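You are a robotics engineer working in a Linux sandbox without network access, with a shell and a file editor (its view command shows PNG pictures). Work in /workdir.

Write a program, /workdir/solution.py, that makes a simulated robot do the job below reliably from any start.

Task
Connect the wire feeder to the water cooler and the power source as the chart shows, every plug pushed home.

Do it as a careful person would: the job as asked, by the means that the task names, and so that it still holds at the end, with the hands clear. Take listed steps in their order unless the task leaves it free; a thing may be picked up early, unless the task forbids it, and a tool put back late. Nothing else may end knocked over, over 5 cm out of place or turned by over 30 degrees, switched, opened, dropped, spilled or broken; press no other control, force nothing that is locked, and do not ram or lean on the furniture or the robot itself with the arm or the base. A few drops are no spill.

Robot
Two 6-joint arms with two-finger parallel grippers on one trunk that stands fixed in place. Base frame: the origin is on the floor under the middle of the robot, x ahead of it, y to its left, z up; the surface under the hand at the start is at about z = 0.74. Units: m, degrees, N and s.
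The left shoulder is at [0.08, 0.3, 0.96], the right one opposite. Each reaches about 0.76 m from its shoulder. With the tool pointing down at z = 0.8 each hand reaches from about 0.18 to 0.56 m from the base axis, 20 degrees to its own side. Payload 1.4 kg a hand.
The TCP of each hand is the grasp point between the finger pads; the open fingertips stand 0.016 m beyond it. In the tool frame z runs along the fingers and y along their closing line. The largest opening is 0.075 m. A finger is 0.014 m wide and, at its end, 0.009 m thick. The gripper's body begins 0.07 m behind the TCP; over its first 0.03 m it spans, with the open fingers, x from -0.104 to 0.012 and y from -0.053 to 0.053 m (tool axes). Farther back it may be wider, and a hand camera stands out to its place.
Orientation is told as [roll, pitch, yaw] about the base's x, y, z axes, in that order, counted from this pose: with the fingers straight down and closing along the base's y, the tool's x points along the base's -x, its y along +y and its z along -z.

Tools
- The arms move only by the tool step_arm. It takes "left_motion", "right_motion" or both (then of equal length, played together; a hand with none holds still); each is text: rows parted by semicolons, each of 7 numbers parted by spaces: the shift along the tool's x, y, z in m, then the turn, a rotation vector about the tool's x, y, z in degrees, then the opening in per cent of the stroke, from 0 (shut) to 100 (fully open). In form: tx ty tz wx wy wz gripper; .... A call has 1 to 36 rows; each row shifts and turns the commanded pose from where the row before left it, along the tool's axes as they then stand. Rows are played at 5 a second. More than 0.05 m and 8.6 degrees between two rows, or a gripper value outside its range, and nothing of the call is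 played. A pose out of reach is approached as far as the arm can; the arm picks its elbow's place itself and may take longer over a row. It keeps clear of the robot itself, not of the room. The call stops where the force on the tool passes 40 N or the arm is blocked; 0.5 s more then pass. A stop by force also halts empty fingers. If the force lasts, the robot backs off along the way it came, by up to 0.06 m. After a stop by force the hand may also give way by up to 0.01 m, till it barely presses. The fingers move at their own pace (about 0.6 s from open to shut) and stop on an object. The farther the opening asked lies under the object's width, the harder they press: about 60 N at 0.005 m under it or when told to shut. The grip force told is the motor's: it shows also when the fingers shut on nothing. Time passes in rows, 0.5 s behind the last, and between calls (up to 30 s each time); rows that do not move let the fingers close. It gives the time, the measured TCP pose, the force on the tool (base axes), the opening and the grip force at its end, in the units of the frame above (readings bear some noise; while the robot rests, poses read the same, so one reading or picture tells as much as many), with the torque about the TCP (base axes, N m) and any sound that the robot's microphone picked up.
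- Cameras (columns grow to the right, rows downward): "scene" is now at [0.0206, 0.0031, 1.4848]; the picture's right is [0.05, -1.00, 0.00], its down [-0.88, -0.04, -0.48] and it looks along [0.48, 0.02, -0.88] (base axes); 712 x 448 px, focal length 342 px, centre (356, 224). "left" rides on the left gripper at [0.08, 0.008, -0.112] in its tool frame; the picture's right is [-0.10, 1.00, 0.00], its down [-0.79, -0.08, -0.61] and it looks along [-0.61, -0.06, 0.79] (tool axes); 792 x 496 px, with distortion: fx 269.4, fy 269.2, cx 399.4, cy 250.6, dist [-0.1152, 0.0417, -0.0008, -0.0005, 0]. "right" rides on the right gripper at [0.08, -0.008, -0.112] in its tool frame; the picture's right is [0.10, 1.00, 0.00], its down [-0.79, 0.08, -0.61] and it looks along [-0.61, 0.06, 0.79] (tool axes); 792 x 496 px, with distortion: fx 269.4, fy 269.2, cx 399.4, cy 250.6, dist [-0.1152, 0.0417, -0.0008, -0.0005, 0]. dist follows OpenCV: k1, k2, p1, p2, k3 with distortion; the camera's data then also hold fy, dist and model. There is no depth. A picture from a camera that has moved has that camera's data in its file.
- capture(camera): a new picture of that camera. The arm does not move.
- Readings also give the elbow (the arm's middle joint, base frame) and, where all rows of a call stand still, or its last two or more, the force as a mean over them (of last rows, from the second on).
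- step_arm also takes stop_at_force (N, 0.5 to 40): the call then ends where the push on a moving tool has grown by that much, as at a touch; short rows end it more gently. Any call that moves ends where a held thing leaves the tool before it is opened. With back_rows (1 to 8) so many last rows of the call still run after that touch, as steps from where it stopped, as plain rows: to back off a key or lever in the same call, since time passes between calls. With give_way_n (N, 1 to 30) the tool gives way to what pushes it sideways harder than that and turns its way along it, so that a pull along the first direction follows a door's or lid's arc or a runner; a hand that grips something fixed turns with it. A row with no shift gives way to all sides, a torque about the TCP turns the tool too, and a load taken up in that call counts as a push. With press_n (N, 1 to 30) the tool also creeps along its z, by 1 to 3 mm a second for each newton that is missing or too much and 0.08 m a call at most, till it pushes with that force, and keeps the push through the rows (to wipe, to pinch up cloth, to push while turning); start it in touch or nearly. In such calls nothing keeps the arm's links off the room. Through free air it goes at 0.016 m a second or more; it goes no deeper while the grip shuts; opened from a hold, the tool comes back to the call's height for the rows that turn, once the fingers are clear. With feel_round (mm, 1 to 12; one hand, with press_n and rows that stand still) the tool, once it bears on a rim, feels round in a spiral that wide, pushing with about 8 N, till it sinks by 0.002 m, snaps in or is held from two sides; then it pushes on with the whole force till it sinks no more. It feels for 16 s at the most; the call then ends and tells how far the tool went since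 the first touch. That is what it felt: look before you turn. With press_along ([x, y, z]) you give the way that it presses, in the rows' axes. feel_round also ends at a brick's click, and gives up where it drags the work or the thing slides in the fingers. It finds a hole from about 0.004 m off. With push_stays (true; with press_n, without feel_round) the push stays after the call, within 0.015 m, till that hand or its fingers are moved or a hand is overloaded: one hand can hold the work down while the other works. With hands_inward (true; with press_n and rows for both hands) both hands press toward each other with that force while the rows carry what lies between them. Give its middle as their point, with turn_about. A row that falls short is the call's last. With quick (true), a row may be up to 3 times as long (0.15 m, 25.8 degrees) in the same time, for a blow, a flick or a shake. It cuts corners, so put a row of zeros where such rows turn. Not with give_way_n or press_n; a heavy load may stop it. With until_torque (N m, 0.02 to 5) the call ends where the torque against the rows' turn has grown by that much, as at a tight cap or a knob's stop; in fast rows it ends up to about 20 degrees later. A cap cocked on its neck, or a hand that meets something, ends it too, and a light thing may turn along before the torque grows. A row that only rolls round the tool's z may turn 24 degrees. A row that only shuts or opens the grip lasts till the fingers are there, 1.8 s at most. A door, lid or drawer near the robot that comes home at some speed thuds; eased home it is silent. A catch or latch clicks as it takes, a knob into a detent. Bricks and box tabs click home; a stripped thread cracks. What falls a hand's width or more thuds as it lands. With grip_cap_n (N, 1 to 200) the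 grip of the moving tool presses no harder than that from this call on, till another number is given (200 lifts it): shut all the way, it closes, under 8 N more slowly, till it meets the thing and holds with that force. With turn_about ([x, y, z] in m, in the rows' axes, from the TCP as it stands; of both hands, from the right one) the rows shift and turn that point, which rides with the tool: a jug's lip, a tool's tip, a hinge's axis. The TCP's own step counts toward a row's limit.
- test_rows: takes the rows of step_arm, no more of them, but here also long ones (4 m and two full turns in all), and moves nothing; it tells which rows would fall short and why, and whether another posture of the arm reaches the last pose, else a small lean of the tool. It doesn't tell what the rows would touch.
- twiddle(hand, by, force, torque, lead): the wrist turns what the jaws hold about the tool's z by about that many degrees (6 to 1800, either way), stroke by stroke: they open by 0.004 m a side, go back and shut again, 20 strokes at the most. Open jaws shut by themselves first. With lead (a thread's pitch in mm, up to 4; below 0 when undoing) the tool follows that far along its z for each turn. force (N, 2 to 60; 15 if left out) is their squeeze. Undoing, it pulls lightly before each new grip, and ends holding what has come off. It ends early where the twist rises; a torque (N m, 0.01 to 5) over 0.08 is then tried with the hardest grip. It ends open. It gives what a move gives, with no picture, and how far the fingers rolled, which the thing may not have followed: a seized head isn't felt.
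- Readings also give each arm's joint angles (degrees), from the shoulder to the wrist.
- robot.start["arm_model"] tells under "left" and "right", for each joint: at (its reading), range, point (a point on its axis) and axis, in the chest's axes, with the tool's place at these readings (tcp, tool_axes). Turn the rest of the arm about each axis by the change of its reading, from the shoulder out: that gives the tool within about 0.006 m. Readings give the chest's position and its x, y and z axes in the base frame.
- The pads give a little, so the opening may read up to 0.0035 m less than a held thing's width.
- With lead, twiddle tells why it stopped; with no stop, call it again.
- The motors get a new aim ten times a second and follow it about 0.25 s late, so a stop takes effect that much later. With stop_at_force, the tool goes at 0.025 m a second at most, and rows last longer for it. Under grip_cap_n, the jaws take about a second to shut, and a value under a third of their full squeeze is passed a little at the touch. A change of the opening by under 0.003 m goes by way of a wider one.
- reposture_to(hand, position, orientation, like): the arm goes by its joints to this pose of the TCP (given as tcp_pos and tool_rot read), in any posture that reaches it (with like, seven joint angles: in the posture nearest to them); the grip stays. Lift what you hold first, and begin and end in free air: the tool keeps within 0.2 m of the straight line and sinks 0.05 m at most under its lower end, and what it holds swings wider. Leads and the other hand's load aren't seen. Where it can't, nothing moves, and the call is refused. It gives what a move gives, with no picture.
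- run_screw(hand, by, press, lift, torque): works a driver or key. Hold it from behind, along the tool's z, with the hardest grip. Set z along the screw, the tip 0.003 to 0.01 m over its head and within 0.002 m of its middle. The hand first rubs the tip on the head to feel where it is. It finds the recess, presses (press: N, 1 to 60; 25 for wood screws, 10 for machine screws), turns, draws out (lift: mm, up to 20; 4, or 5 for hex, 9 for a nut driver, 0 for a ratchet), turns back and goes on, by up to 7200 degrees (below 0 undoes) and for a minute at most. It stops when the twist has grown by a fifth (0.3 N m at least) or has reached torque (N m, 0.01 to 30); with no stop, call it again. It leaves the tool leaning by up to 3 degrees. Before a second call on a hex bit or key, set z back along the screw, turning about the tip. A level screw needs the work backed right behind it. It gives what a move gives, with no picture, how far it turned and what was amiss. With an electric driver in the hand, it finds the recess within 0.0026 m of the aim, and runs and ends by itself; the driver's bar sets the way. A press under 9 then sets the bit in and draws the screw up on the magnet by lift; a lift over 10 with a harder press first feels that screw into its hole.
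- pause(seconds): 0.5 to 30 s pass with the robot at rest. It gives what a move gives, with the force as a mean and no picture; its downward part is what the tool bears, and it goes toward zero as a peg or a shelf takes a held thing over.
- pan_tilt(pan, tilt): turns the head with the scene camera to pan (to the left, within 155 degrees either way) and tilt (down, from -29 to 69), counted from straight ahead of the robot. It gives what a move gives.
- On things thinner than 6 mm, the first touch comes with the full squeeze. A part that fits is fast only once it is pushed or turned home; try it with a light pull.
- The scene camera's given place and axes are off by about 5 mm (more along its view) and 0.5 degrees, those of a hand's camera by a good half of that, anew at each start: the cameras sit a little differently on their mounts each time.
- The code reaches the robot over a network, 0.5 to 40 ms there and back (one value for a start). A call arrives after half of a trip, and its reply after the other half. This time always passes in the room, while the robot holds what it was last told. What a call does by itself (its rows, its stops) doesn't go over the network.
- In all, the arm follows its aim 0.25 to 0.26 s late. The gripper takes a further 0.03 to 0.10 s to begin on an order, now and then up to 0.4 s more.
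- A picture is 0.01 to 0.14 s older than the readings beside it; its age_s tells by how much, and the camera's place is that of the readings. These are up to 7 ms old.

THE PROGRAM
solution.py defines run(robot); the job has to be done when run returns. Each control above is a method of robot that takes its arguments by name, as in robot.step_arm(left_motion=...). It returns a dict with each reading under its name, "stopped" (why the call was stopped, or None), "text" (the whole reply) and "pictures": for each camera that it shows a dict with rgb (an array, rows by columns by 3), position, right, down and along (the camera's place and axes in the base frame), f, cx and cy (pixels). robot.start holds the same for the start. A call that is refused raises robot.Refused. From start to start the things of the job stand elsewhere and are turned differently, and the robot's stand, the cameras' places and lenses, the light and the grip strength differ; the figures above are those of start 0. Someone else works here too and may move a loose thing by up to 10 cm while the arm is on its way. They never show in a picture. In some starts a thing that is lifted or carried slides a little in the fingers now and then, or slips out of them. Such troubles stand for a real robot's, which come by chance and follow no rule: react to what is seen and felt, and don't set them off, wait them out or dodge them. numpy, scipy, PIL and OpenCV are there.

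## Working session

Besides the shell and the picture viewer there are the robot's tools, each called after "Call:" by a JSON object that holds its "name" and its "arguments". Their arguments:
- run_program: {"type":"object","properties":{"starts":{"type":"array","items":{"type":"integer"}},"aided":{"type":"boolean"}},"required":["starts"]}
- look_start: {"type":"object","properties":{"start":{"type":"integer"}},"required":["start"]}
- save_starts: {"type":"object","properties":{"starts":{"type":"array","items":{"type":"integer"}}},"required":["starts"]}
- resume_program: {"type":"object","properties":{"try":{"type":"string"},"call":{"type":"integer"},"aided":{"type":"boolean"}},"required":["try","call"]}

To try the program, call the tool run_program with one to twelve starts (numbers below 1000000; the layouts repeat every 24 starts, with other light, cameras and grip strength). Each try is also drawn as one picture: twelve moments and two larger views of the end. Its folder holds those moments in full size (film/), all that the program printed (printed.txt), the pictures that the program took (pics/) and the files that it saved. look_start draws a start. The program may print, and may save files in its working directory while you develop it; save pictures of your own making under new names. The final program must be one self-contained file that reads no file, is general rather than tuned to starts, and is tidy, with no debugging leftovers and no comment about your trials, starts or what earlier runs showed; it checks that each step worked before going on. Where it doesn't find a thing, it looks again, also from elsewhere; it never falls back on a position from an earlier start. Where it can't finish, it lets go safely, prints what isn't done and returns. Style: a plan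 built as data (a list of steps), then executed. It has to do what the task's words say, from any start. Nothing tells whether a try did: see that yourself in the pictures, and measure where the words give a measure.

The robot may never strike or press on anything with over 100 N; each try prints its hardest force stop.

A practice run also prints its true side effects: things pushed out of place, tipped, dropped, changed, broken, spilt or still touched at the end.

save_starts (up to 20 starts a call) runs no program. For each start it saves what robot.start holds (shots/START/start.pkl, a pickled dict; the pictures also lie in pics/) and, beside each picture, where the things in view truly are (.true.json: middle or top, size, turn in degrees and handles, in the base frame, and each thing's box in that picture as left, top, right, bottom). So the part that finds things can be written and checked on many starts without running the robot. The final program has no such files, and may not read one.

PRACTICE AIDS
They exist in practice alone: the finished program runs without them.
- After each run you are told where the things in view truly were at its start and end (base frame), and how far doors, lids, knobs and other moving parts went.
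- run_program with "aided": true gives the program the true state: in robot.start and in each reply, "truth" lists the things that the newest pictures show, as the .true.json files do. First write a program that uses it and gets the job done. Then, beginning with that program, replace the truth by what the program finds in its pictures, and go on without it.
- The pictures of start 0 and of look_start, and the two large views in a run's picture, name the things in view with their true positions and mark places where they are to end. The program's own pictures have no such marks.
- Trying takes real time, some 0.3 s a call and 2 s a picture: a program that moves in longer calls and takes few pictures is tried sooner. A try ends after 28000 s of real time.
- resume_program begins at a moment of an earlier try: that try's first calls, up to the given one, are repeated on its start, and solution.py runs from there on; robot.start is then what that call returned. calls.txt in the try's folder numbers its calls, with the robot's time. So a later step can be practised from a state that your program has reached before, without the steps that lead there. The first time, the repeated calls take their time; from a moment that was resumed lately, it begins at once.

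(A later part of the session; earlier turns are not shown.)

```bash
cd /workdir/dev; python3 sm.py '033*' | cut -c1-1500; for s in 48 50; do echo "--- $s"; grep -h -E 'push|tips|rise' ../runs/033_start$s/log.txt | grep -B2 -E 'tips.*(\[.*){4}|pull' | cut -c1-700 | tail -22; done
```

```text
##### 033_start48
black 25s: [16] NOHOLD !!16 the black lead is not in view and in reach; [23] NOHOLD !!"
green 75s: [24] R 19/-41@-92 s28 m13 0.74 hoist takeL32...[0,0,1] (m0.85) letgo takeR53.................[-1,-1,1] (m0.82) ^4.4 pushLf98 ok x2 ^2.0 pushRp127 ok x1
grey 284s: [148] R 26/-43@-92 s28 m13 0.73 hoist takeL156.....[-0,0,1] (m0.85) letgo takeR181...[0,-1,0] (m0.81) ^3.2 pushLf201 ok x1 ^-0.4 pushRp231 roll-5 !!275 the plug did not find the socket; x9 unplug POP x0 letgo takeR293......[1,-2,2] (m0.79) ^-0.6 pushLf320 ok x2 ^-3.6 pushRp351 roll-5 !!" x9 unplug POP x0 letgo !!401 there is no clear way; letgo !!" letgo !!" letgo !!" letgo !!" letgo !!" letgo !!" letgo !!" letgo !!" letgo !!" letgo !!" letgo !!" letgo !!" letgo !!"
red 729s: [406] L 14/+40@84 s28 m13 0.73 down
blue 755s: [420] L 11/+35@89 s28 l-20 m12 0.53 hoist takeR428..[-0,-2,2] (m0.85) letgo takeL447........ !!463 the hanging plug is out of reach; hoist takeL465..[1,0,1] (m0.84) ^0.4 pushRf484 roll5 ok x1 ^1.2 pushLc512 ok x1
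red 957s: [533] L 25/+43@96 s28 m13 0.74 hoist takeR542..[-1,-1,1] (m0.83) letgo takeL561.....[-0,-0,1] (m0.82) ^-0.4 pushRf587 ok x1 ^2.0 pushLc616 ok x1
black 1130s: [641] NOHOLD !!641 the black lead is not in view and in reach; [645] L 31/+23@88 s34 r30 m-8 0.32 blind SHORT high6 !!651  row 3 (left hand): the held thing left the tool; !!651 !! The black lead has slipped, and the left hand; [660] R 33/-26@-90 s34 r-30 m-18 0.25 blind SHORT high8 !!665 the fingers did not close on it alone; [675] NOHOLD !!675 the black lead is not in view and in reach;
grey 1255s: [676] R 4/-4@-40 s28 l40 r30 m-11 0.61 blind high7 hoist takeL684...............[3,-13,6] (m0.03) !!721 the plug does not hang still; hoist takeL724.. !!726 the plug does not hang where it should; hoist takeL728.. !!" hoist takeL732....................[20,-3,16] (m-0.00) !!767 the plug does not hang still;
##### 033_start49
black 26s: [10] L 26/+28@88 s34 m12 0.88 hoist takeR18...[1,-2,1] (m0.92) letgo takeL39......[0,3,2] (m0.83) ^-1.4 pushLf65 ok x1 ^1.8 pushRp89 roll45 ok x1
green 205s: [115] L 14/+8@92 s80 flip m10 0.77 hoist takeR122....[1,-2,1] (m0.71) !!140 the fingers did not close on it alone; hoist takeR144..[-1,-2,2] (m0.85) letgo takeL163..[-0,-0,-0] (m0.87) ^-0.8 pushLf182 ok x1 ^-2.2 pushRp208 ok x6
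grey 434s: [244] L 20/+22@88 s28 m13 0.55 hoist takeR252...[-1,1,0] (m0.81) letgo takeL273.....[2,0,0] (m0.72) ^-4.4 pushLf299 ok x1 ^2.4 pushRp325 roll-5 ok x1
red 610s: [348] L 14/+29@86 s28 flip m13 0.72 down !!356  row 11 (left hand): the held thing left the too; !!356 !! The red lead has slipped, and the left hand g;
blue 635s: [359] L 8/+37@91 s28 m13 0.50 hoist takeR367..[-0,-1,1] (m0.84) letgo takeL386....[-1,1,0] (m0.84) ^-0.6 pushRf410 ok x1 ^2.0 pushLc439 ok x1
red 812s: [463] L 16/+40@87 s28 m13 0.71 hoist takeR471..[-0,-0,0] (m0.89) letgo takeL490.....[-0,1,0] (m0.81) ^0.8 pushRf516 ok x1 ^1.6 pushLc543 ok x1
##### 033_start50
black 26s: [10] L 21/+26@85 s34 m12 0.85 hoist takeR18....[0,0,0] (m0.76) letgo takeL39......[-1,2,3] (m0.69) ^-4.2 pushLf66 roll-10 ok x1 ^-7.0 pushRp89 roll35 !!127 the plug did not find the socket; x9 unplug POP x0 letgo takeR143......[-0,-0,1] (m0.78) ^3.4 pushLf164 roll-15 ok x1 ^3.0 pushRp198 roll45 !!230 the plug did not click home; x3 unplug POP x0 letgo takeR247.. !!249 the plug does not hang where it should; hoist takeR251......[-1,-1,1] (m0.43) ^5.6 pushLf273 roll-15 ok x1 ^2.2 pushRp307 roll45 !!349 the plug did not find the socket; x9 unplug POP x0 letgo takeR365.........[1,-2,1] (m0.81) ^4.4 pushLf395 roll-15 ok x1 ^2.0 pushRp428 roll45 !!" x9 unplug POP x0 letgo takeR484.... !!488 the plug does not hang where it should; down
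green 855s: [500] R 12/-41@-91 s28 m13 0.70 hoist takeL508...[-0,1,1] (m0.79) letgo takeR528....[-0,-1,2] (m0.87) ^3.4 pushLf550 ok x1 ^-1.0 pushRp575 ok x1
grey 1018s: [597] R 18/-39@-89 s28 m13 0.68 hoist takeL605.....[-0,-0,1] (m0.74) letgo takeR629.......[1,-0,1] (m0.74) ^2.2 pushLf656 roll-5 ok x1 ^-0.8 pushRp683 roll-5 !!728 the plug did not click home; x7 unplug POP x0 letgo takeR745.....[2,-2,1] (m0.83) ^-3.8 pushLf771 ok x1 ^2.8 pushRp798 roll-5 ok x1
red 1386s: [819] L 12/+36@86 s28 m13 0.78 down
blue 1413s: [833] L 2/+41@93 s28 l-20 m12 0.66 hoist takeR841..[0,-1,1] (m0.85) letgo takeL860.....[-2,0,1] (m0.84) ^-0.8 pushRf884 ok x1
##### 033_start51
black 25s: [10] R 25/-38@-90 s34 m12 0.79 hoist takeL18....[0,2,3] (m0.85) letgo takeR41..... !!47 the plug does not hang where it should; hoist takeR49.. !!" hoist takeR53.. !!" hoist takeR57.. !!" hoist takeR61.. !!" down [75] L 9/+51@85 s34 l20 m12 0.72 hoist takeR83.. !!" hoist takeR87.. !!" hoist takeR91..[-1,-0,0] (m0.87) letgo takeL110....[-1,1,2] (m0.88) ^3.0 pushLf134 ok x2 ^1.4 pushRp167 roll45 ok x1
green 408s: [193] L 16/+48@101 s36 flip m12 0.78 hoist takeR200......[-1,-2,2] (m0.85) letgo takeL225...[-1,-0,1] (m0.85) ^2.0 pushLf246 ok x1 ^-2.8 pushRp273 roll20 ok x4
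grey 598s: [304] L 16/+27@93 s28 m13 0.62 high4 hoist takeR312.......[-2,0,1] (m0.74) letgo takeL334......[1,-1,-1] (m0.68) ^1.8 pushLf359 ok x2 ^1.0 pushRp390 ok x1
red 781s: [413] L 5/+23@70 s28 l20 r-15 m9 0.74 down
blue 808s: [427] L 17/+29@97 s104 m2 0.58 high6 !!432 the fingers did not close on it alone; [436] L 18/+36@98 s28 m-2 0.60 high7 hoist takeR444....[-0,-1,3] (m0.87) letgo takeL466.....[-1,0,0] (m0.85) ^-1.2 pushRf491 ok x2 ^-1.8 pushLc519 ok x1
red 1017s: [545] L 16/+51@93 s28 l20 m12 0.71 hoist takeR553...[0,-0,2] (m0.88) letgo takeL574.....[-1,-0,1] (m0.86) ^0.8 pushRf600 ok x2 ^1.4 pushLc629 ok x1
##### 033_start52
black 26s: [10] L 24/+20@87 s34 flip m12 0.77 blind hoist takeR17....[-3,2,-3] (m0.80) letgo takeL36...[-1,1,2] (m0.73) ^-0.2 pushLf57 roll-15 ok x1 ^0.8 pushRp81 roll45 ok x1
green 194s: [111] L 6/-3@79 s188 flip l20 r15 m-4 0.77 hoist takeR118......[6,0,1] (m0.86) letgo takeL145.....[-1,0,1] (m0.85) ^1.4 pushLf171 ok x1 ^-2.4 pushRp199 ok x1
grey 382s: [223] R 16/-41@-87 s28 m13 0.65 hoist takeL231...[-1,0,1] (m0.84) letgo takeR252.. !!254 the plug does not hang where it should; hoist takeR256........[23,-4,14] (m0.21) !!274 the plug does not hang still; hoist takeR277............ !!291 the plug does not hang where it should; hoist takeR293............[21,-3,14] (m0.26) !!322 the fingers did not close on it alone; hoist takeR326..............[17,7,13] (m0.57) !!" down [372] R 20/+3@-89 s28 flip m13 0.79 hoist takeL380...[1,1,1] SHORT SHORT SHORT (m0.90) SHORT !!" SHORT hoist takeL398..[1,0,-0] SHORT SHORT SHORT (m0.69) SHORT !!" SHORT hoist takeL414..[1,0,1] (m0.86) letgo takeR432.....[1,1,0] (m0.85) ^4.4 pushLf458 roll-5 ok x1 ^1.4 pushRp486 roll-5 ok x1
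red 953s: [511] L 17/+32@89 s28 m13 0.78 down
blue 980s: [525] L 10/+40@100 s28 m13 0.72 hoist takeR533...[0,-1,2] (m0.88) letgo takeL554.....[-0,1,1] (m0.84) ^-0.6 pushRf580 ok x1 ^-0.0 pushLc604 ok x1
red 1150s: [628] L 18/+48@92 s28 m13 0.80 hoist takeR636...[-0,-1,2] (m0.87) letgo takeL657.....[-1,0,1] (m0.85) ^-0.8 pushRf683 ok x1 ^-0.6 pushLc709 ok x1
##### 033_start53
black 25s: [10] R 24/-33@-90 s34 m12 0.84 hoist takeL18.....[0,-0,1] (m0.94) letgo takeR43.. !!45 the plug does not hang where it should; hoist takeR47..[-2,1,-0] (m0.82) ^1.6 pushLf67 roll-5 ok x1 ^4.0 pushRp95 roll50 ok x1
green 216s: [121] L 4/+10@72 s104 flip l-20 r15 m5 0.76 high5 !!126 the fingers did not close on it alone; [130] L 3/+16@79 s44 flip l20 r30 m-6 0.71 high6 !!" [139] R 11/-25@-98 s80 flip r-15 m-8 0.40 hoist takeL147...[-1,2,1] (m0.85) letgo takeR168...[-0,-1,3] (m0.76) ^1.0 pushLf189 ok x1 ^2.6 pushRp217 roll5 ok x2
grey 445s: [247] L 20/+10@96 s28 flip m13 0.73 high4 hoist takeR255...[2,-1,1] (m0.83) letgo takeL276...[1,0,0] (m0.77) ^-4.0 pushLf298 ok x1 ^-3.0 pushRp325 roll-5 ok x3
red 631s: [359] L 18/+33@93 s28 m13 0.68 down
blue 659s: [373] L 8/+23@91 s28 flip r15 m9 0.40 hoist takeR381..[-1,-1,1] (m0.87) letgo takeL400...[-1,0,1] (m0.82) ^-1.8 pushRf422 ok x1 ^2.4 pushLc447 ok x1
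red 826s: [469] L 19/+44@91 s28 m13 0.69 hoist takeR477..[0,0,1] (m0.88) letgo takeL495.. !!497 the plug does not hang where it should; hoist takeL499.............. !!525 the hanging plug is out of reach; hoist takeL527...........[-14,-1,8] SHORT (m0.84) ^-0.6 pushRf563 ok x2 ^0.8 pushLc593 ok x1
--- 48
[229 425s] rise -0.4 T(2 0.9 3.3) tilt 96
[231 427s] push Rp roll -5 held [-0.4  0.  -0.8] T(2 0.8 3.5) tilt 96
[275 494s]    tips  rim 0.4 [0.5 0.2 0.3:(3.2 0.6 1.8 7N)(4.0 0.2 1.7 13N) =-0.3] [0.6 -0.3 -2.9:(3.2 -0.2 -2.3 5N)(4.5 -0.8 -3.4 9N) =0.2] [0.4 -0.8 3.4:(2.8 -1.4 3.9 5N) =0.3] [1.6 -1.9 0.4:(3.3 -1.8 -0.1 8N)(4.4 -1.9 -0.2 14N) =0.1] [1.1 3.3 -0.5:(2.9 2.9 -0.5 7N) =0.4] [0.2 2.5 3.9:(2.9 2.7 4.4 7N) =0.4] [0.3 -2.5 -1.4:(3.3 -1.9 -0.1 8N)(4.4 -2.1 -0.0 11N) =0.1] [1.5 2.8 -3.1:(3.1 2.6 -3.1 10N)(4.0 1.6 -2.9 10N) =-0.3] [0.5 0.3 -4.8:(3.7 0.1 -3.1 8N)(4.7 -0.5 -3.2 12N) =0.4]
[288 512s]    tips  pull:(11.7 -1.9 -0.8 -2N)(9.5 -3.7 -1.8 -5N)(7.5 -3.8 -3.1 -10N)(4.3 -4.1 -3.7 -13N)(-41.8 3.9 -41.7 0N)
--
[349 608s] rise -3.6 T(5 0.7 0.0) tilt 90
[351 610s] push Rp roll -5 held [ 0.3  0.  -3.2] T(4 0.6 3.5) tilt 93
[389 670s]    tips  rim -1.6 [0.4 -0.0 1.5:(0.7 0.2 2.0 6N) =0.2] [1.0 -0.3 -0.3:(0.5 -0.5 0.6 5N) =-0.0] [-0.3 -0.5 -3.2:(0.7 0.3 -2.0 4N) =0.2] [0.5 1.8 -0.2:(0.6 1.5 0.3 7N) =0.0] [-0.2 -0.2 3.4:(0.3 0.1 3.9 6N) =-0.3] [0.5 -2.0 0.4:(1.0 -2.1 0.9 7N) =0.5] [-0.5 2.0 -2.0:(0.4 2.2 -0.7 5N) =-0.1] [1.2 -2.2 -0.4:(1.2 -2.5 -0.3 9N)(1.9 -3.1 -0.7 15N) =-0.4] [0.6 3.3 3.7:(0.6 3.3 3.9 6N) =0.1]
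[400 688s]    tips  pull:(11.8 0.8 0.3 -6N)(9.8 -1.0 -0.9 -11N)(7.1 -1.1 -1.9 -13N)(-31.5 6.5 -32.4 2N)
--- 50
[127 233s]    tips  rim -5.8 [0.9 0.5 0.9:(-3.3 0.7 1.7 9N) =0.4] [0.5 -0.6 -0.7:(-3.2 -0.6 -0.0 8N) =0.5] [0.4 -0.8 4.1:(-3.3 -1.0 5.4 6N) =0.4] [1.3 -0.2 -2.3:(-2.9 0.0 -2.3 9N)(-2.3 0.2 -1.8 15N) =-0.4] [1.5 -2.6 2.4:(-3.3 -2.3 2.6 9N) =0.4] [0.9 2.9 -0.4:(-3.0 2.6 0.7 7N)(-2.1 3.2 0.8 15N) =-0.2] [1.1 1.4 3.6:(-3.0 1.8 3.9 7N)(-2.4 2.7 3.7 14N) =-0.5] [0.5 -3.9 -0.1:(-3.5 -4.1 0.6 6N) =0.1] [0.9 -1.3 -4.3:(-3.4 -1.2 -3.3 8N) =0.3]
[138 250s]    tips  pull:(15.9 -3.3 0.5 -6N)(12.6 -5.6 -0.4 -7N)(10.1 -5.8 -1.3 -11N)(-30.1 -9.9 -25.5 -0N)
--
[196 347s] rise 3.0 T(-2 -1.3 1.0) tilt 100
[198 349s] push Rp roll 45 held [-0.3  0.   3.6] T(-3 -1.5 -0.5) tilt 96
[230 396s]    tips  rim -0.0 [1.2 -0.1 1.0:(2.8 0.0 1.4 8N)(3.4 0.4 1.4 13N) =-0.4] [1.3 -0.5 -0.1:(2.7 -0.5 0.2 7N)(3.6 0.1 0.6 11N) =-0.2] [0.5 1.2 -2.3:(4.2 1.5 -1.2 1N)(7.0 2.4 -1.7 6N)(7.8 3.4 -1.9 10N)(9.1 3.9 -1.2 9N)(10.7 3.7 -0.5 12N)(12.3 3.5 -0.3 24N)(14.3 3.0 0.0 27N)(15.9 2.6 0.4 34N) =5.4] pull:(11.6 1.3 -1.6 -4N)(9.4 -0.0 -2.3 -10N)(7.3 0.3 -3.5 -15N)(5.4 0.8 -3.8 -21N)(-31.9 22.1 -26.7 -2N)
[242 414s]    tips  pull:(16.3 -2.0 -0.9 -6N)(13.0 -4.9 -1.4 -11N)(10.0 -5.8 -2.2 -15N)(-35.6 -6.8 -35.0 4N)
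--
[305 528s] rise 2.2 T(1 -1.9 0.9) tilt 99
[307 531s] push Rp roll 45 held [0.5 0.  3.2] T(1 -1.0 -0.6) tilt 96
[349 596s]    tips  rim -3.8 [0.2 1.1 0.3:(-0.8 1.0 0.8 7N)(-0.0 1.3 0.9 14N) =-0.1] [0.9 -0.7 -0.4:(-1.0 -0.6 -0.1 8N)(-0.0 0.4 -0.4 11N) =-0.1] [0.6 -0.3 4.4:(-1.4 0.4 4.7 9N) =0.3] [0.8 0.4 -2.5:(-0.8 0.8 -1.3 5N)(0.2 1.4 -1.2 9N) =0.1] [1.0 -2.0 2.0:(-1.3 -2.0 2.3 7N) =0.4] [1.4 -2.2 -1.9:(-1.1 -1.0 -1.8 10N)(-0.0 -0.2 -1.6 11N) =-0.1] [-0.0 2.5 3.1:(-1.1 2.2 3.7 8N)(0.1 3.3 3.2 10N) =0.0] [0.4 0.4 -3.8:(-0.4 0.9 -2.3 7N)(0.8 2.4 -3.2 12N) =0.7] [1.0 -0.9 -3.5:(-0.4 -0.6 -2.3 7N)(1.0 0.8 -3.0 10N) =0.9]
[360 614s]    tips  pull:(16.3 -2.9 0.1 -4N)(13.2 -5.7 -0.0 -12N)(10.0 -6.8 -0.3 -15N)(-18.7 -9.8 -17.3 2N)
--
[426 718s] rise 2.0 T(0 -1.8 2.6) tilt 93
[428 720s] push Rp roll 45 held [-0.1  0.   3.2] T(0 -1.6 1.4) tilt 91
[467 782s]    tips  rim -3.0 [1.1 0.1 1.1:(-0.3 0.3 0.7 7N)(0.5 0.6 0.6 15N) =-0.4] [0.6 0.1 -1.3:(-0.4 0.8 -1.1 9N) =0.5] [0.3 0.2 4.5:(-0.6 0.2 4.5 6N) =0.3] [-0.4 -1.2 0.7:(-0.7 -1.1 2.0 4N) =0.2] [0.9 -0.3 -3.6:(-0.8 -0.2 -4.2 9N) =0.1] [0.2 2.4 0.2:(-0.2 2.4 1.0 5N)(0.8 3.3 1.0 12N) =-0.1] [0.4 -2.8 -1.1:(-0.7 -3.5 -0.2 7N) =0.2] [0.7 -1.3 3.7:(-0.7 -0.5 3.8 9N) =0.2] [1.2 3.1 -1.7:(0.0 3.0 -1.3 8N)(1.1 4.4 -1.9 12N) =0.2]
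[479 800s]    tips  pull:(16.6 -2.2 -0.1 -4N)(13.4 -4.7 -0.9 -8N)(10.4 -5.4 -2.1 -11N)(7.8 -6.3 -2.2 -18N)(3.3 -7.7 -2.7 -19N)(-61.7 -10.1 -47.9 1N)
--
[681 1173s] rise -0.8 T(3 -2.6 -1.8) tilt 95
[683 1175s] push Rp roll -5 held [ 0.2  0.  -1.4] T(3 -2.1 -2.1) tilt 95
[728 1249s]    tips  rim -5.6 [0.1 0.8 0.7:(-2.8 0.7 2.0 4N)(-1.2 1.2 0.9 8N) =0.5] [1.5 -0.9 -0.1:(-2.2 0.4 -0.4 4N)(-0.4 1.3 -1.4 10N) =1.3] [0.9 -2.0 2.8:(-3.0 -1.3 2.6 7N) =0.5] [2.0 1.2 -0.9:(-1.6 1.0 -1.4 6N)(-0.3 1.2 -2.7 9N) =1.4] [0.9 -1.3 -1.6:(-2.0 -0.4 -1.1 7N)(0.2 0.4 -1.7 7N)(1.8 1.0 -2.4 13N) =1.4] [1.2 0.4 -2.2:(-1.1 0.9 -1.4 7N)(-0.7 0.9 -3.3 7N)(0.9 1.0 -4.2 8N)(2.8 1.3 -4.2 9N) =2.4] [0.8 -0.8 -2.5:(-0.4 -1.3 1.0 3N)(0.7 -0.9 -0.4 9N)(1.4 -1.0 -2.0 7N)(3.5 -0.5 -2.9 8N)(18.4 -0.3 12.2 11N)(28.4 -0.7 17.8 15N) =28.0] pull:(14.9 0.4 8.4 -0N)(-10.4 1.0 -13.1 -4N)(-61.7 3.6 -55.2 0N)
[740 1268s]    tips  pull:(10.8 -4.1 0.2 -4N)(7.9 -5.9 -1.1 -9N)(5.2 -6.7 -1.8 -13N)(2.0 -7.7 -2.1 -18N)(-47.5 -10.5 -35.8 -2N)
```

```bash
cd /workdir/dev; cat ov.py; cat mc.py; python3 ov.py 033 48:231 48:351 50:307 50:428
```

```text
"""ov.py run start:call...: panel model drawn on the pictures"""
from fv import *
import harness as H
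T=[]
for a in sys.argv[2:]:
    s,n=a.split(':'); run=f'{sys.argv[1]}_start{s}'; P=pics(run); k=max(k for k in P if k<=int(n))
    job,(cam,pose)=H.load(f'/workdir/runs/{run}/snap_{k:03d}_look.pkl'); v=view(P[k][0],cam); v.pose=pose; im=cv2.resize(v.rgb[...,::-1].astype(np.uint8),None,fx=1.5,fy=1.5,interpolation=cv2.INTER_CUBIC)
    for m in MACHINES:
        uv,ins=v.project(job.calibration.panel(m).points(EDGES[m][:,0]))
        for u in uv[ins]: cv2.circle(im,tuple(int(x) for x in (u+0.5)*1.5),1,(255,0,255),-1)
    for t in P[k][1][3].get('truth',[]):
        if t['name'] in('power source','wire feeder','water cooler'):
            m=[x for x in MACHINES if x in t['name']][0]; p=job.calibration.panel(m); print(k,m,((np.array(t['centre'])-p.points([(MACHINES[m].depth/2,0,0)])[0])@p.axes*1e3).round(1)[:2],t.get('turned'),round(p.heading/DEG,1))
    im=im[:700,150:1050].copy(); cv2.putText(im,f'{s}:{k}',(5,22),0,0.7,(0,255,255),2); T.append(im)
while len(T)%2: T.append(0*T[0])
cv2.imwrite('g.png',np.vstack([np.hstack(T[i:i+2]) for i in range(0,len(T),2)]))
"""mc.py run start:call ... : montage of the pictures taken at those calls (or the last before)"""
from fv import *
T=[]; A=[a for a in sys.argv[1:] if a[0]!='-']; full='-w' in sys.argv
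for a in A[1:]:
    s,n=a.split(':'); P=pics(f'{A[0]}_start{s}'); k=max(k for k in P if k<=int(n)); im=cv2.imread(P[k][0])
    if 'scene' in P[k][0]: im=cv2.resize(im[90:350,160:550],(600,400),interpolation=cv2.INTER_CUBIC)
    elif full: im=cv2.resize(im,(600,400),interpolation=cv2.INTER_AREA)
    else: im=im[:400,96:696].copy()
    cv2.putText(im,f'{s}:{k}',(5,22),0,0.7,(0,255,255),2); T.append(im)
while len(T)%3: T.append(0*T[0])
cv2.imwrite('/workdir/dev/g.png',np.vstack([np.hstack(T[i:i+3]) for i in range(0,len(T),3)]))
231 power [-3.   2.8] None -16.1
231 feeder [1.6 2.3] None 1.1
351 power [-3.2  2.3] None -16.1
351 feeder [1.3 1.9] None 1.2
307 power [-8.1 -2.4] None -6.9
428 power [-8.2 -2.5] None -6.9
```

```bash
cd /workdir; cat src/p1_model.py
```

```text
"""Connect the wire feeder to the water cooler and the power source as the chart shows.

The job is a list of steps (see make_plan), one for each plug. Lengths are in metres and angles in
radians. The arms' readings are some degrees off, so every picture of the machines' front panels
also refines a calibration, and all planning is done in the calibrated frame.
"""
from contextlib import suppress
from dataclasses import dataclass, field, replace

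import cv2
import numpy as np
from scipy.ndimage import median_filter
from scipy.sparse.csgraph import dijkstra
from scipy.spatial.transform import Rotation

MM = 1e-3
DEG = np.pi / 180
UP = np.array([0.0, 0.0, 1.0])

# ------------------------------------------------------------------------------ the things

TABLE = 0.74
SOCKET_ROW = TABLE + 0.055
WALL = 0.32  # from the middle of the cooler to the bench's left end

# The chart: each lead joins two sockets, which are ringed in its colour.
CHART = {
    "blue": (("feeder", "IN"), ("cooler", "OUT")),
    "red": (("feeder", "OUT"), ("cooler", "IN")),
    "green": (("feeder", "GAS"), ("power", "GAS")),
    "grey": (("feeder", "CTRL"), ("power", "CTRL")),
    "black": (("feeder", "PLUS"), ("power", "PLUS")),
}


@dataclass
class Design:
    """A machine. Places on its front panel are in mm: to the right of its middle, and above its
    lower row of sockets."""
    width: float
    depth: float
    top: float
    paint: str
    sockets: dict
    screws: tuple
    band: tuple
    prints: tuple = ()
    knobs: tuple = ()


MACHINES = {
    "cooler": Design(0.17, 0.24, 0.94, "blue", {"blue": (-40, 0), "red": (40, 0)},
                     screws=(72, -33, 99.5), band=(-78, 78, 111, 137),
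                     prints=tuple((-56, 56, v - 2.3, v + 2.3) for v in (56, 65, 74.2, 83.3, 92.3))),
    "feeder": Design(0.29, 0.27, 0.94, "",
                     {"blue": (-110, 0), "red": (-55, 60), "green": (0, 0), "grey": (55, 60),
                      "black": (110, 0)},
                     screws=(131, -33, 99), band=(-136.5, 136.5, 110, 136.5)),
    "power": Design(0.20, 0.30, 0.96, "red", {"green": (-62, 0), "grey": (0, 60), "black": (62, 0)},
                    screws=(86, -33, 118), band=(-92, 92, 127.7, 155),
                    prints=((-75.6, -31.4, 95.3, 116.4),), knobs=((56, 103),)),
}
RING_RADIUS = 19.3 * MM


@dataclass
class Lead:
    """A lead and how its plugs are held. The parts of a plug run from its tip backward, each as
    (start, end, radius at the start, radius at the end, look) in mm; the last is the cable."""
    parts: tuple
    radius: float
    pin: float
    hold_at: float
    lean: float

    @property
    def length(self):
        return self.parts[-1][0] * MM

    @property
    def body(self):
        """From where to where, behind the tip, the plug's thickest part runs."""
        return np.array(max(self.parts, key=lambda part: part[2])[:2]) * MM

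    @property
    def cable_radius(self):
        return self.parts[-1][2] * MM

    @property
    def look(self):
        return self.parts[-1][4]


def hose(colour):
    return Lead(((0, 14, 3.5, 3.5, "brass"), (14, 23, 8.3, 8.3, "brass"), (23, 56, 9, 9, colour),
                 (56, 68, 4.5, 4.5, colour)), 9 * MM, 14 * MM, 53 * MM, 47 * DEG)


LEADS = {
    "blue": hose("blue"),
    "red": hose("red"),
    "green": hose("green"),
    "grey": Lead(((0, 14, 8.5, 8.5, "neutral"), (14, 46, 11.7, 11.7, "light"), (46, 62, 8.5, 6, "dark"),
                  (62, 74, 4.5, 4.5, "light")), 12 * MM, 14 * MM, 50 * MM, 48.5 * DEG),
    "black": Lead(((0, 20, 6, 6, "brass"), (20, 64, 12.5, 12.5, "dark"), (64, 82, 9.7, 6.5, "dark"),
                   (82, 94, 5, 5, "dark")), 13 * MM, 20 * MM, 62 * MM, 46 * DEG),
}
CABLE_LENGTH = 0.444
STIFF_END = 0.04  # so much of a cable goes straight on from where it is held
BEND_LENGTH = 0.105  # along so much of a hanging cable its slant falls to a third

# ------------------------------------------------------------------------------ geometry


def unit(v):
    return v / np.linalg.norm(v, axis=-1, keepdims=True)


def wrapped(angle):
    return (angle + np.pi) % (2 * np.pi) - np.pi


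def spin(axis, angle):
    """Rotation matrices about one coordinate axis."""
    angle = np.asarray(angle, float)
    i, j = (axis + 1) % 3, (axis + 2) % 3
    m = np.zeros(angle.shape + (3, 3))
    m[..., axis, axis] = 1
    m[..., i, i] = m[..., j, j] = np.cos(angle)
    m[..., j, i] = np.sin(angle)
    m[..., i, j] = -np.sin(angle)
    return m


def turn(vector):
    return Rotation.from_rotvec(vector).as_matrix()


def turn_vector(matrix):
    return Rotation.from_matrix(matrix).as_rotvec()


def apply(axes, v):
    return (axes @ np.asarray(v, float)[..., None])[..., 0]


def grid(*ranges):
    """All combinations of the given values, one to a row."""
    return np.stack(np.meshgrid(*ranges, indexing="ij"), -1).reshape(-1, len(ranges))


@dataclass
class Pose:
    """A place and three axes (the matrix's columns), or an array of them."""
    at: np.ndarray
    axes: np.ndarray

    def __post_init__(self):
        if self.at.shape != self.axes.shape[:-1]:
            shape = np.broadcast_shapes(self.at.shape, self.axes.shape[:-1])
            self.at, self.axes = np.broadcast_to(self.at, shape), np.broadcast_to(self.axes, shape + (3,))

    def __matmul__(self, other):
        return Pose(self.at + apply(self.axes, other.at), self.axes @ other.axes)

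    def __getitem__(self, index):
        return Pose(self.at[index], self.axes[index])

    def inverse(self):
        back = np.swapaxes(self.axes, -1, -2)
        return Pose(-apply(back, self.at), back)

    def points(self, local):
        return self.at[..., None, :] + np.asarray(local, float) @ np.swapaxes(self.axes, -1, -2)

    def moved(self, shift):
        return Pose(self.at + shift, self.axes)

    def nudged(self, twist):
        """Shifted and turned by six numbers in its own axes."""
        return self @ Pose(np.asarray(twist, float)[..., :3], turn(np.asarray(twist, float)[..., 3:]))

    def toward(self, other, share):
        share = np.asarray(share, float)[..., None]
        return Pose(self.at + share * (other.at - self.at),
                    self.axes @ turn(share * turn_vector(self.axes.T @ other.axes)))

    @property
    def ahead(self):
        return self.axes[..., 0]

    @property
    def heading(self):
        return np.arctan2(self.axes[..., 1, 0], self.axes[..., 0, 0])


def distances(points, others):
    """From each point to each of the others."""
    squares = np.square(points).sum(-1)[..., None] + np.square(others).sum(-1) - 2 * points @ others.T
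    return np.sqrt(squares.clip(0))


def level(x, y, z, heading):
    x, y, z, heading = np.broadcast_arrays(x, y, z, heading)
    return Pose(np.stack([x, y, z], -1).astype(float), spin(2, heading))


def on_panel(places):
    """Panel places (mm) in the panel's frame, whose x points into the machine."""
    places = np.asarray(places, float) * MM
    return np.stack([0 * places[..., 0], -places[..., 0], places[..., 1]], -1)


def tool_axes(heading, lean, roll=0.0):
    """Fingers down, leaning toward the heading and rolled about it; the jaws close across it."""
    return spin(2, heading) @ spin(0, roll) @ spin(1, np.pi - np.asarray(lean, float))


@dataclass
class Box:
    pose: Pose
    low: tuple
    high: tuple

    def distance(self, points):
        middle, half = np.add(self.high, self.low) / 2, np.subtract(self.high, self.low) / 2
        out = np.abs((points - self.pose.at) @ self.pose.axes - middle) - half
        return np.linalg.norm(np.maximum(out, 0), axis=-1) + np.minimum(out.max(-1), 0)

    def hit_by(self, origin, rays):
        """How far each ray goes before it enters the box (infinite if it misses)."""
        origin = (origin - self.pose.at) @ self.pose.axes
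        rays = rays @ self.pose.axes + 1e-9
        a, b = (self.low - origin) / rays, (self.high - origin) / rays
        enter, leave = np.minimum(a, b).max(-1), np.maximum(a, b).min(-1)
        return np.where((enter < leave) & (enter > 0), enter, np.inf)


# ------------------------------------------------------------------------------ the robot

SIDES = {"left": 1, "right": -1}
STROKE = 0.075
UPPER_ARM, FOREARM, FOREARM_BEND, WRIST_LINK = 0.26405, 0.25224, 13.76 * DEG, 0.0741
WRIST_TO_TCP = np.array([0.0441, 0.0, 0.1662])
JOINT_RANGE = np.array([[-140, 140], [-88, 118], [21, 175], [-88, 88], [2, 178], [-118, 118]]) * DEG
JOINT_STIFFNESS = np.array([400, 400, 400, 20, 20, 20])
BASE = level(0, 0, 0, 0)
TRUNK = (Box(BASE, (-0.09, -0.44, 0.805), (0.16, 0.44, 0.862)),
         Box(BASE, (-0.12, -0.12, 0.0), (0.10, 0.12, 0.81)),
         Box(BASE, (-0.12, -0.05, 0.86), (0.03, 0.05, 1.40)))
SHOULDERS = tuple(Box(level(0.06, 0.3 * way, 0.86, 0), (-0.05, -0.05, 0), (0.06, 0.05, 0.1)) for way in (-1, 1))

# Balls (x, y, z, radius in mm, tool frame) that fill one finger, from its pad, and the gripper.
FINGER_BALLS = MM * np.array([
    (0, 4, 11, 7), (-2, 7, -10, 9), (-22, 6, -10, 8), (-4, 12, -36, 12), (-28, 12, -36, 12),
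    (-50, 8, -34, 9), (-1, 17, -56, 9), (-45, 17, -56, 9), (-70, 8, -47, 8), (-93, 5, -56, 8),
    (-93, 18, -56, 8)])
GRIPPER_BALLS = MM * np.array(
    [(x, y, -74, 11) for x in (-6, -35, -64, -92) for y in (-43, -15, 15, 43)]
    + [(-88, 0, -92, 16), (-44, 0, -105, 30), (-44, 0, -140, 30), (-44, 0, -175, 30),
       (20, 0, -118, 8), (50, 0, -118, 8), (85, 0, -118, 16)])
WRIST_BALLS = MM * np.array(
    [(x, 22 * np.cos(a), 22 * np.sin(a), 16) for x in (-60, -88) for a in np.arange(6) * np.pi / 3]
    + [(-45, 0, -40, 22), (0, -15, -74, 36), (0, 15, -74, 36)])


def skeleton(side, q):
    """The shoulder, the forearm's frame at the elbow, the wrist's frame and the tool."""
    q1, q2, q3, q4, q5, q6 = np.moveaxis(np.asarray(q, float), -1, 0)
    plane = spin(2, -q1)
    shoulder = np.array([0.06, 0.3 * SIDES[side], 0.96]) + 0.02 * plane[..., 0]
    elbow = Pose(shoulder + UPPER_ARM * (plane @ spin(1, q2))[..., 2], plane @ spin(1, q2 + q3))
    wrist_axes = plane @ spin(1, q2 + q3 + q4)
    wrist = Pose(elbow.at + FOREARM * (plane @ spin(1, q2 + q3 - FOREARM_BEND))[..., 2]
                 + WRIST_LINK * wrist_axes[..., 2], wrist_axes)
    axes = wrist_axes @ spin(0, np.pi / 2 - q5) @ spin(2, -q6)
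    return shoulder, elbow, wrist, Pose(wrist.at + axes @ WRIST_TO_TCP, axes)


def forward(side, q):
    return skeleton(side, q)[-1]


def backward(side, tool):
    """The joint angles for a tool pose, elbow up. Where it is too far away, the elbow is stretched beyond its range."""
    wrist = tool.at - tool.axes @ WRIST_TO_TCP - [0.06, 0.3 * SIDES[side], 0.96]
    azimuth = np.arctan2(wrist[..., 1], wrist[..., 0])
    m = spin(2, -azimuth) @ tool.axes
    pitch = np.arctan2(m[..., 0, 2], m[..., 2, 2])
    out = np.hypot(wrist[..., 0], wrist[..., 1]) - 0.02 - WRIST_LINK * np.sin(pitch)
    up = wrist[..., 2] - WRIST_LINK * np.cos(pitch)
    bend = np.arccos(np.clip((out ** 2 + up ** 2 - UPPER_ARM ** 2 - FOREARM ** 2) / (2 * UPPER_ARM * FOREARM), -1, 1))
    q2 = np.arctan2(out, up) - np.arctan2(FOREARM * np.sin(bend), UPPER_ARM + FOREARM * np.cos(bend))
    q3 = bend + FOREARM_BEND
    return np.stack([-azimuth, q2, q3, wrapped(pitch - q2 - q3), np.pi / 2 + np.arcsin(np.clip(m[..., 1, 2], -1, 1)),
                     -np.arctan2(m[..., 1, 0], m[..., 1, 1])], -1)


def overstretched(q):
    return q[..., 2] < FOREARM_BEND + 1e-6


def hand_balls(opening):
    finger = FINGER_BALLS + [0, opening / 2, 0, 0]
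    return np.vstack([finger, finger * [1, -1, 1, 1], GRIPPER_BALLS])


def arm_balls(side, q, opening):
    """Centres and radii of balls that fill an arm: the hand's first, the upper arm's last."""
    shoulder, elbow, wrist, tool = skeleton(side, q)
    hand = hand_balls(opening)
    forearm = [(-0.06, 0, z) for z in (0.2, 0.15, 0.1, 0.05)] + [(-0.02, 0, 0)]
    upper = shoulder[..., None, :] + np.array([[0.8], [0.6], [0.4], [0.2]]) * (elbow.at - shoulder)[..., None, :]
    centres = [tool.points(hand[:, :3]), wrist.points(WRIST_BALLS[:, :3]), elbow.points(forearm), upper]
    radii = [hand[:, 3], WRIST_BALLS[:, 3], [0.035, 0.035, 0.038, 0.055, 0.068], [0.04] * 4]
    return np.concatenate(centres, -2), np.concatenate(radii)
```

View /workdir/dev/g.png

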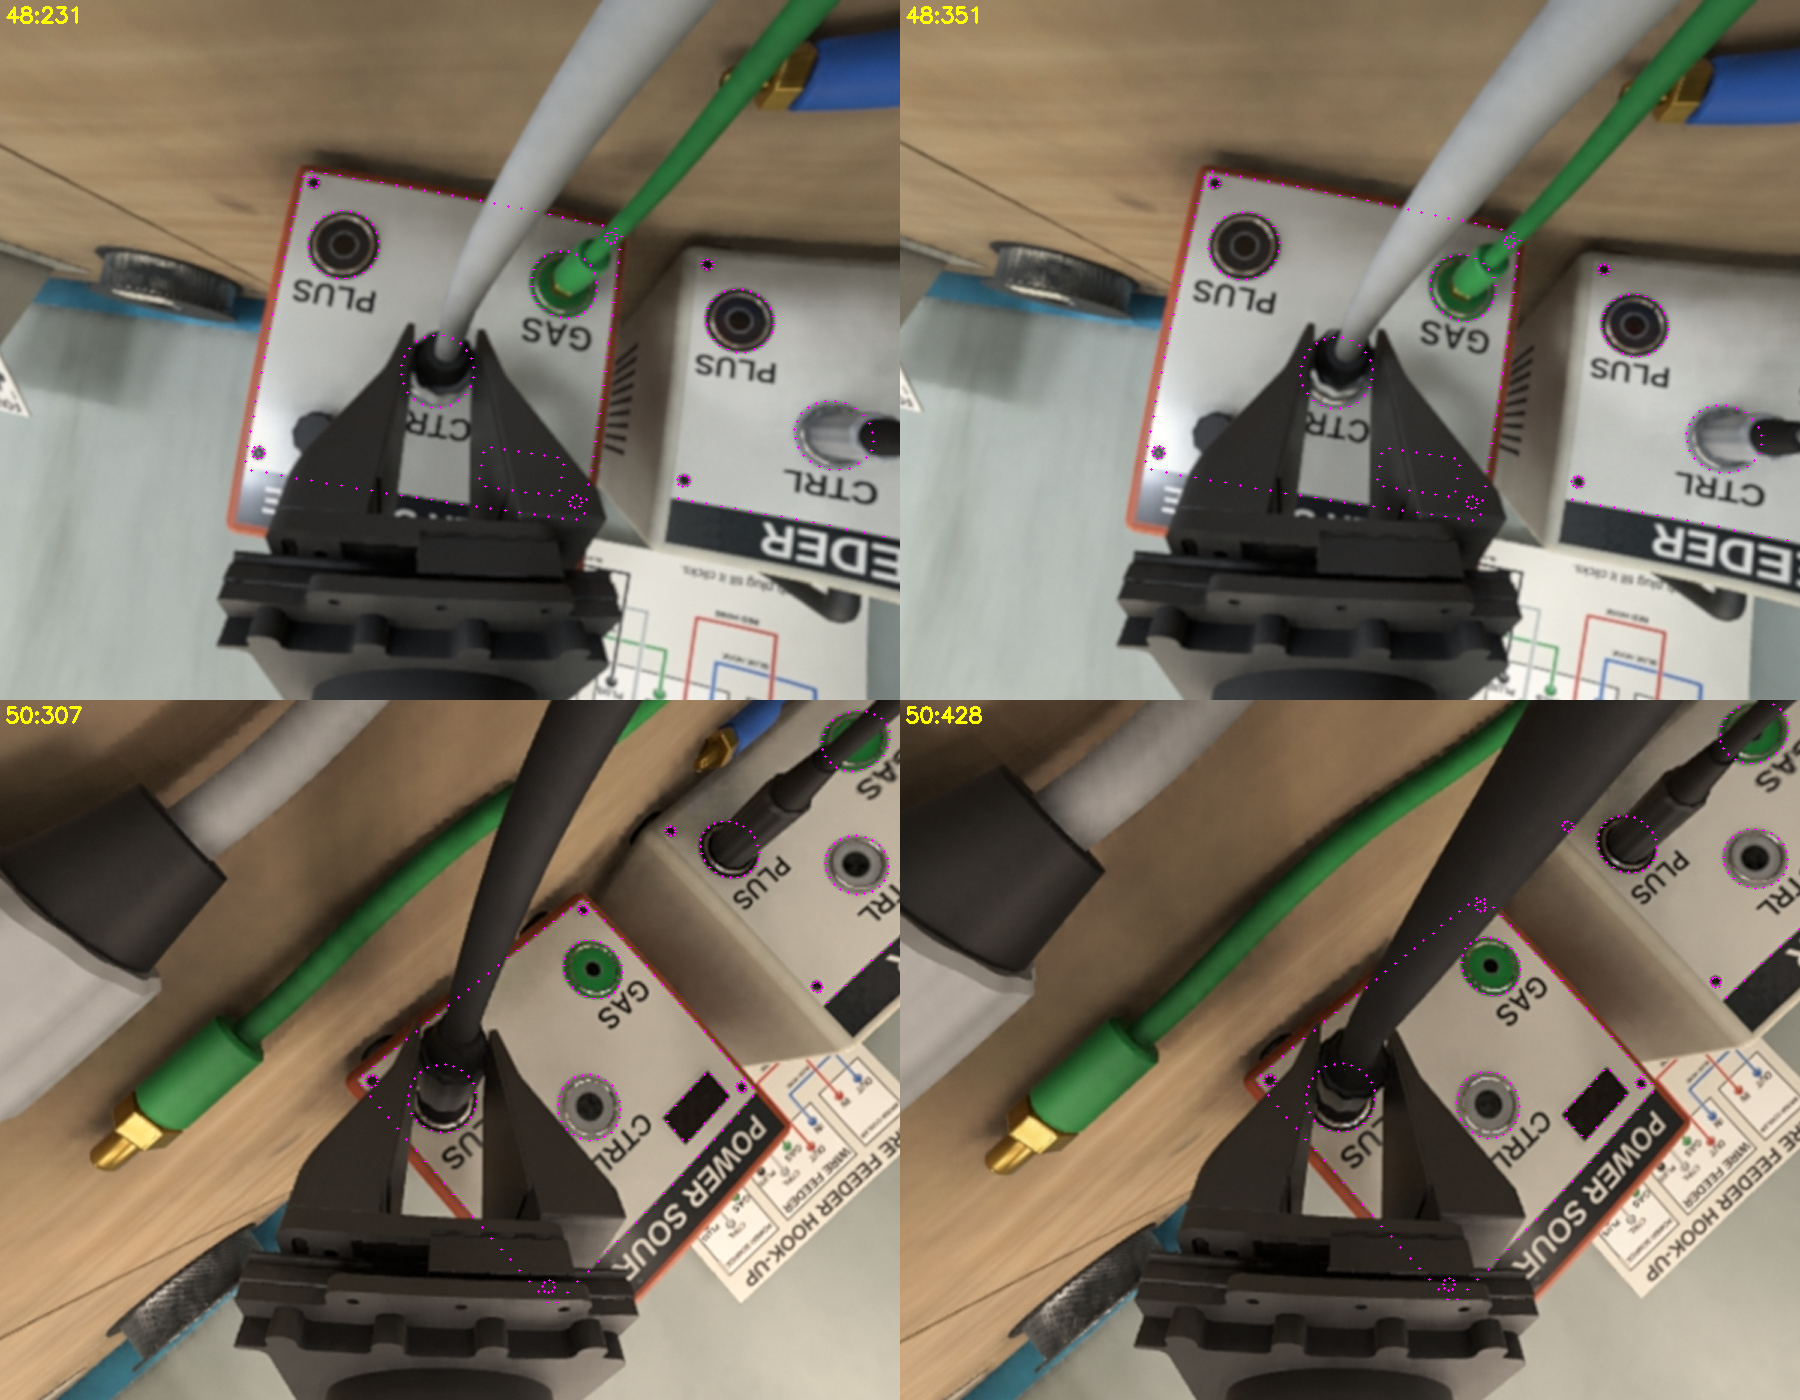

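```bash
cd /workdir/dev; cat rs.py; sed -n '/^def rise_of/,/^def [a-z]/p' ../src/p4_leads.py; python3 rs.py -p '033*' grey
```

```text
"""rs.py [-p] run_glob: rise measure vs truth; -p draws"""
from fv import *
import glob,pickle,sys,sol
T=[]; E=[]
A=[a for a in sys.argv[1:] if a[0]!='-']
for f in sorted(glob.glob(f'/workdir/runs/{A[0]}/rise_*.pkl')):
    d=pickle.load(open(f,'rb'))
    if len(d)!=8: continue
    colour,plug,pose,cam,mount,opening,r,t=d; lead=LEADS[colour]; run=f.split('/')[-2]; n=int(f[-7:-4])
    P=pics(run); k=max(k for k in P if k<=n); v=view(P[k][0],cam); v.pose=pose; v.mark_hand(mount[cam],opening[cam]); v.mark_trunk()
    r2=sol.rise_of(v,lead,plug); tr=None
    if t:
        e=(np.array(t['centre'])-(plug.at-plug.ahead*lead.length/2))@plug.axes; tr=(e[2]*1e3,t['tilt'])
    print(run,n,colour,cam,'was %.1f now %.1f'%(r*1e3,r2*1e3),'true z %.1f tilt %d'%tr if tr else '')
    if len(A)>1 and colour not in A[1:]: continue
    im=cv2.resize(v.rgb[:,:,::-1].astype(np.uint8),None,fx=4,fy=4,interpolation=cv2.INTER_CUBIC)
    c=v.project(plug.at-lead.body[0]*plug.ahead)[0]
    for rr,col in((0,(0,255,255)),(r2,(255,0,255))):
        for a in np.linspace(-24,24,3)*DEG:
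            u=v.project(plug.points([(-lead.body[0],lead.radius*np.sin(a),lead.radius*np.cos(a)+rr)]))[0][0]; cv2.circle(im,tuple(int(x) for x in (u+0.5)*4),2,col,-1)
    x,y=(c*4).astype(int); im=im[y-60:y+280,x-150:x+150].copy(); cv2.putText(im,f'{run[4:]}:{n}',(5,22),0,0.7,(0,255,255),2); T.append(im)
if '-p' in sys.argv:
    while len(T)%6: T.append(0*T[0])
    cv2.imwrite('/workdir/dev/g.png',np.vstack([np.hstack(T[i:i+6]) for i in range(0,len(T),6)]))
def rise_of(view, lead, plug):
    """How much farther along its z than at this pose the front of a held plug shows, seen from behind against a blank panel."""
    rises, around = np.arange(0.014, -0.012, -0.0002), np.linspace(-24, 24, 9) * DEG
    rim = np.column_stack([np.full(9, -lead.body[0]), lead.radius * np.sin(around), lead.radius * np.cos(around)])
    without_print = cv2.morphologyEx(view.rgb, cv2.MORPH_CLOSE, cv2.getStructuringElement(cv2.MORPH_ELLIPSE, (7, 7)))
    colours = np.log(sample(without_print, view.project(plug.points(rim + rises[:, None, None] * UP))[0]).mean(1) + 25)
    slope = colours[6:] - colours[:-6]
    change = np.abs(slope - median_filter(slope, (35, 1), mode="nearest")).max(1)
    outermost = np.argmax(change > min(0.05, 0.9 * change.max()))
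    return rises[outermost + np.argmax(change[outermost:outermost + 9]) + 3]


def plug_probes(lead):
033_start48 96 green left was 4.4 now 4.4 true z 3.8 tilt 97
033_start48 125 green right was 2.0 now 2.0 true z 2.2 tilt 93
033_start48 199 grey left was 3.2 now 3.2 true z 3.1 tilt 91
033_start48 229 grey right was -0.4 now -0.4 true z 3.3 tilt 96
033_start48 318 grey left was -0.6 now -0.6 true z 1.4 tilt 96
033_start48 349 grey right was -3.6 now -3.6 true z 0.0 tilt 90
033_start48 482 blue right was 0.4 now 0.4 true z 0.4 tilt 96
033_start48 510 blue left was 1.2 now 1.2 true z 1.6 tilt 91
033_start48 585 red right was -0.4 now -0.4 true z -0.1 tilt 91
033_start48 614 red left was 2.0 now 2.0 true z 2.9 tilt 89
033_start49 63 black left was -1.4 now -1.4 true z -0.9 tilt 89
033_start49 87 black right was 1.8 now 1.8 true z 0.1 tilt 94
033_start49 180 green left was -0.8 now -0.8 true z -1.0 tilt 89
033_start49 206 green right was -2.2 now -2.2 true z -2.4 tilt 89
033_start49 297 grey left was -4.4 now -4.4 true z -3.7 tilt 88
033_start49 323 grey right was 2.4 now 2.4 true z 0.5 tilt 95
033_start49 408 blue right was -0.6 now -0.6 true z -0.7 tilt 88
033_start49 437 blue left was 2.0 now 2.0 true z 1.3 tilt 94
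033_start49 514 red right was 0.8 now 0.8 true z 1.2 tilt 93
033_start49 541 red left was 1.6 now 1.6 true z 1.1 tilt 90
033_start50 64 black left was -4.2 now -4.2 true z -4.5 tilt 90
033_start50 87 black right was -7.0 now -7.0 true z -3.1 tilt 87
033_start50 162 black left was 3.4 now 3.4 true z 1.6 tilt 97
033_start50 196 black right was 3.0 now 3.0 true z 1.0 tilt 100
033_start50 271 black left was 5.6 now 5.6 true z 2.2 tilt 99
033_start50 305 black right was 2.2 now 2.2 true z 0.9 tilt 99
033_start50 393 black left was 4.4 now 4.4 true z 1.3 tilt 99
033_start50 426 black right was 2.0 now 2.0 true z 2.6 tilt 93
033_start50 548 green left was 3.4 now 3.4 true z 3.5 tilt 93
033_start50 573 green right was -1.0 now -1.0 true z -0.8 tilt 89
033_start50 654 grey left was 2.2 now 2.2 true z 1.8 tilt 92
033_start50 681 grey right was -0.8 now -0.8 true z -1.8 tilt 95
033_start50 769 grey left was -3.8 now -3.8 true z -2.0 tilt 93
033_start50 796 grey right was 2.8 now 2.8 true z 0.7 tilt 97
033_start50 882 blue right was -0.8 now -0.8 true z 0.0 tilt 85
033_start51 132 black left was 3.0 now 3.0 true z 1.0 tilt 89
033_start51 165 black right was 1.4 now 1.4 true z 2.3 tilt 89
033_start51 244 green left was 2.0 now 2.0 true z 2.2 tilt 91
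033_start51 271 green right was -2.8 now -2.8 true z -2.2 tilt 86
033_start51 357 grey left was 1.8 now 1.8 true z 2.6 tilt 90
033_start51 388 grey right was 1.0 now 1.0 true z 0.9 tilt 92
033_start51 489 blue right was -1.2 now -1.2 true z -1.4 tilt 91
033_start51 517 blue left was -1.8 now -1.8 true z -2.0 tilt 89
033_start51 598 red right was 0.8 now 0.8 true z 1.0 tilt 89
033_start51 627 red left was 1.4 now 1.4 true z 0.8 tilt 90
033_start52 55 black left was -0.2 now -0.2 true z -2.2 tilt 90
033_start52 79 black right was 0.8 now 0.8 true z 1.7 tilt 90
033_start52 169 green left was 1.4 now 1.4 true z 2.1 tilt 88
033_start52 197 green right was -2.4 now -2.4 true z -2.1 tilt 87
033_start52 456 grey left was 4.4 now 4.4 true z 4.5 tilt 91
033_start52 484 grey right was 1.4 now 1.4 true z 1.9 tilt 90
033_start52 578 blue right was -0.6 now -0.6 true z -1.1 tilt 90
033_start52 602 blue left was -0.0 now -0.0 true z 0.5 tilt 89
033_start52 681 red right was -0.8 now -0.8 true z -1.0 tilt 90
033_start52 707 red left was -0.6 now -0.6 true z 0.2 tilt 89
033_start53 65 black left was 1.6 now 1.6 true z 1.7 tilt 92
033_start53 93 black right was 4.0 now 4.0 true z 3.3 tilt 92
033_start53 187 green left was 1.0 now 1.0 true z 1.4 tilt 87
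033_start53 215 green right was 2.6 now 2.6 true z 2.5 tilt 97
033_start53 296 grey left was -4.0 now -4.0 true z -3.1 tilt 89
033_start53 323 grey right was -3.0 now -3.0 true z -0.0 tilt 93
033_start53 420 blue right was -1.8 now -1.8 true z -1.6 tilt 90
033_start53 445 blue left was 2.4 now 2.4 true z 1.8 tilt 89
033_start53 561 red right was -0.6 now -0.6 true z -0.7 tilt 90
033_start53 591 red left was 0.8 now 0.8 true z 0.6 tilt 91
```

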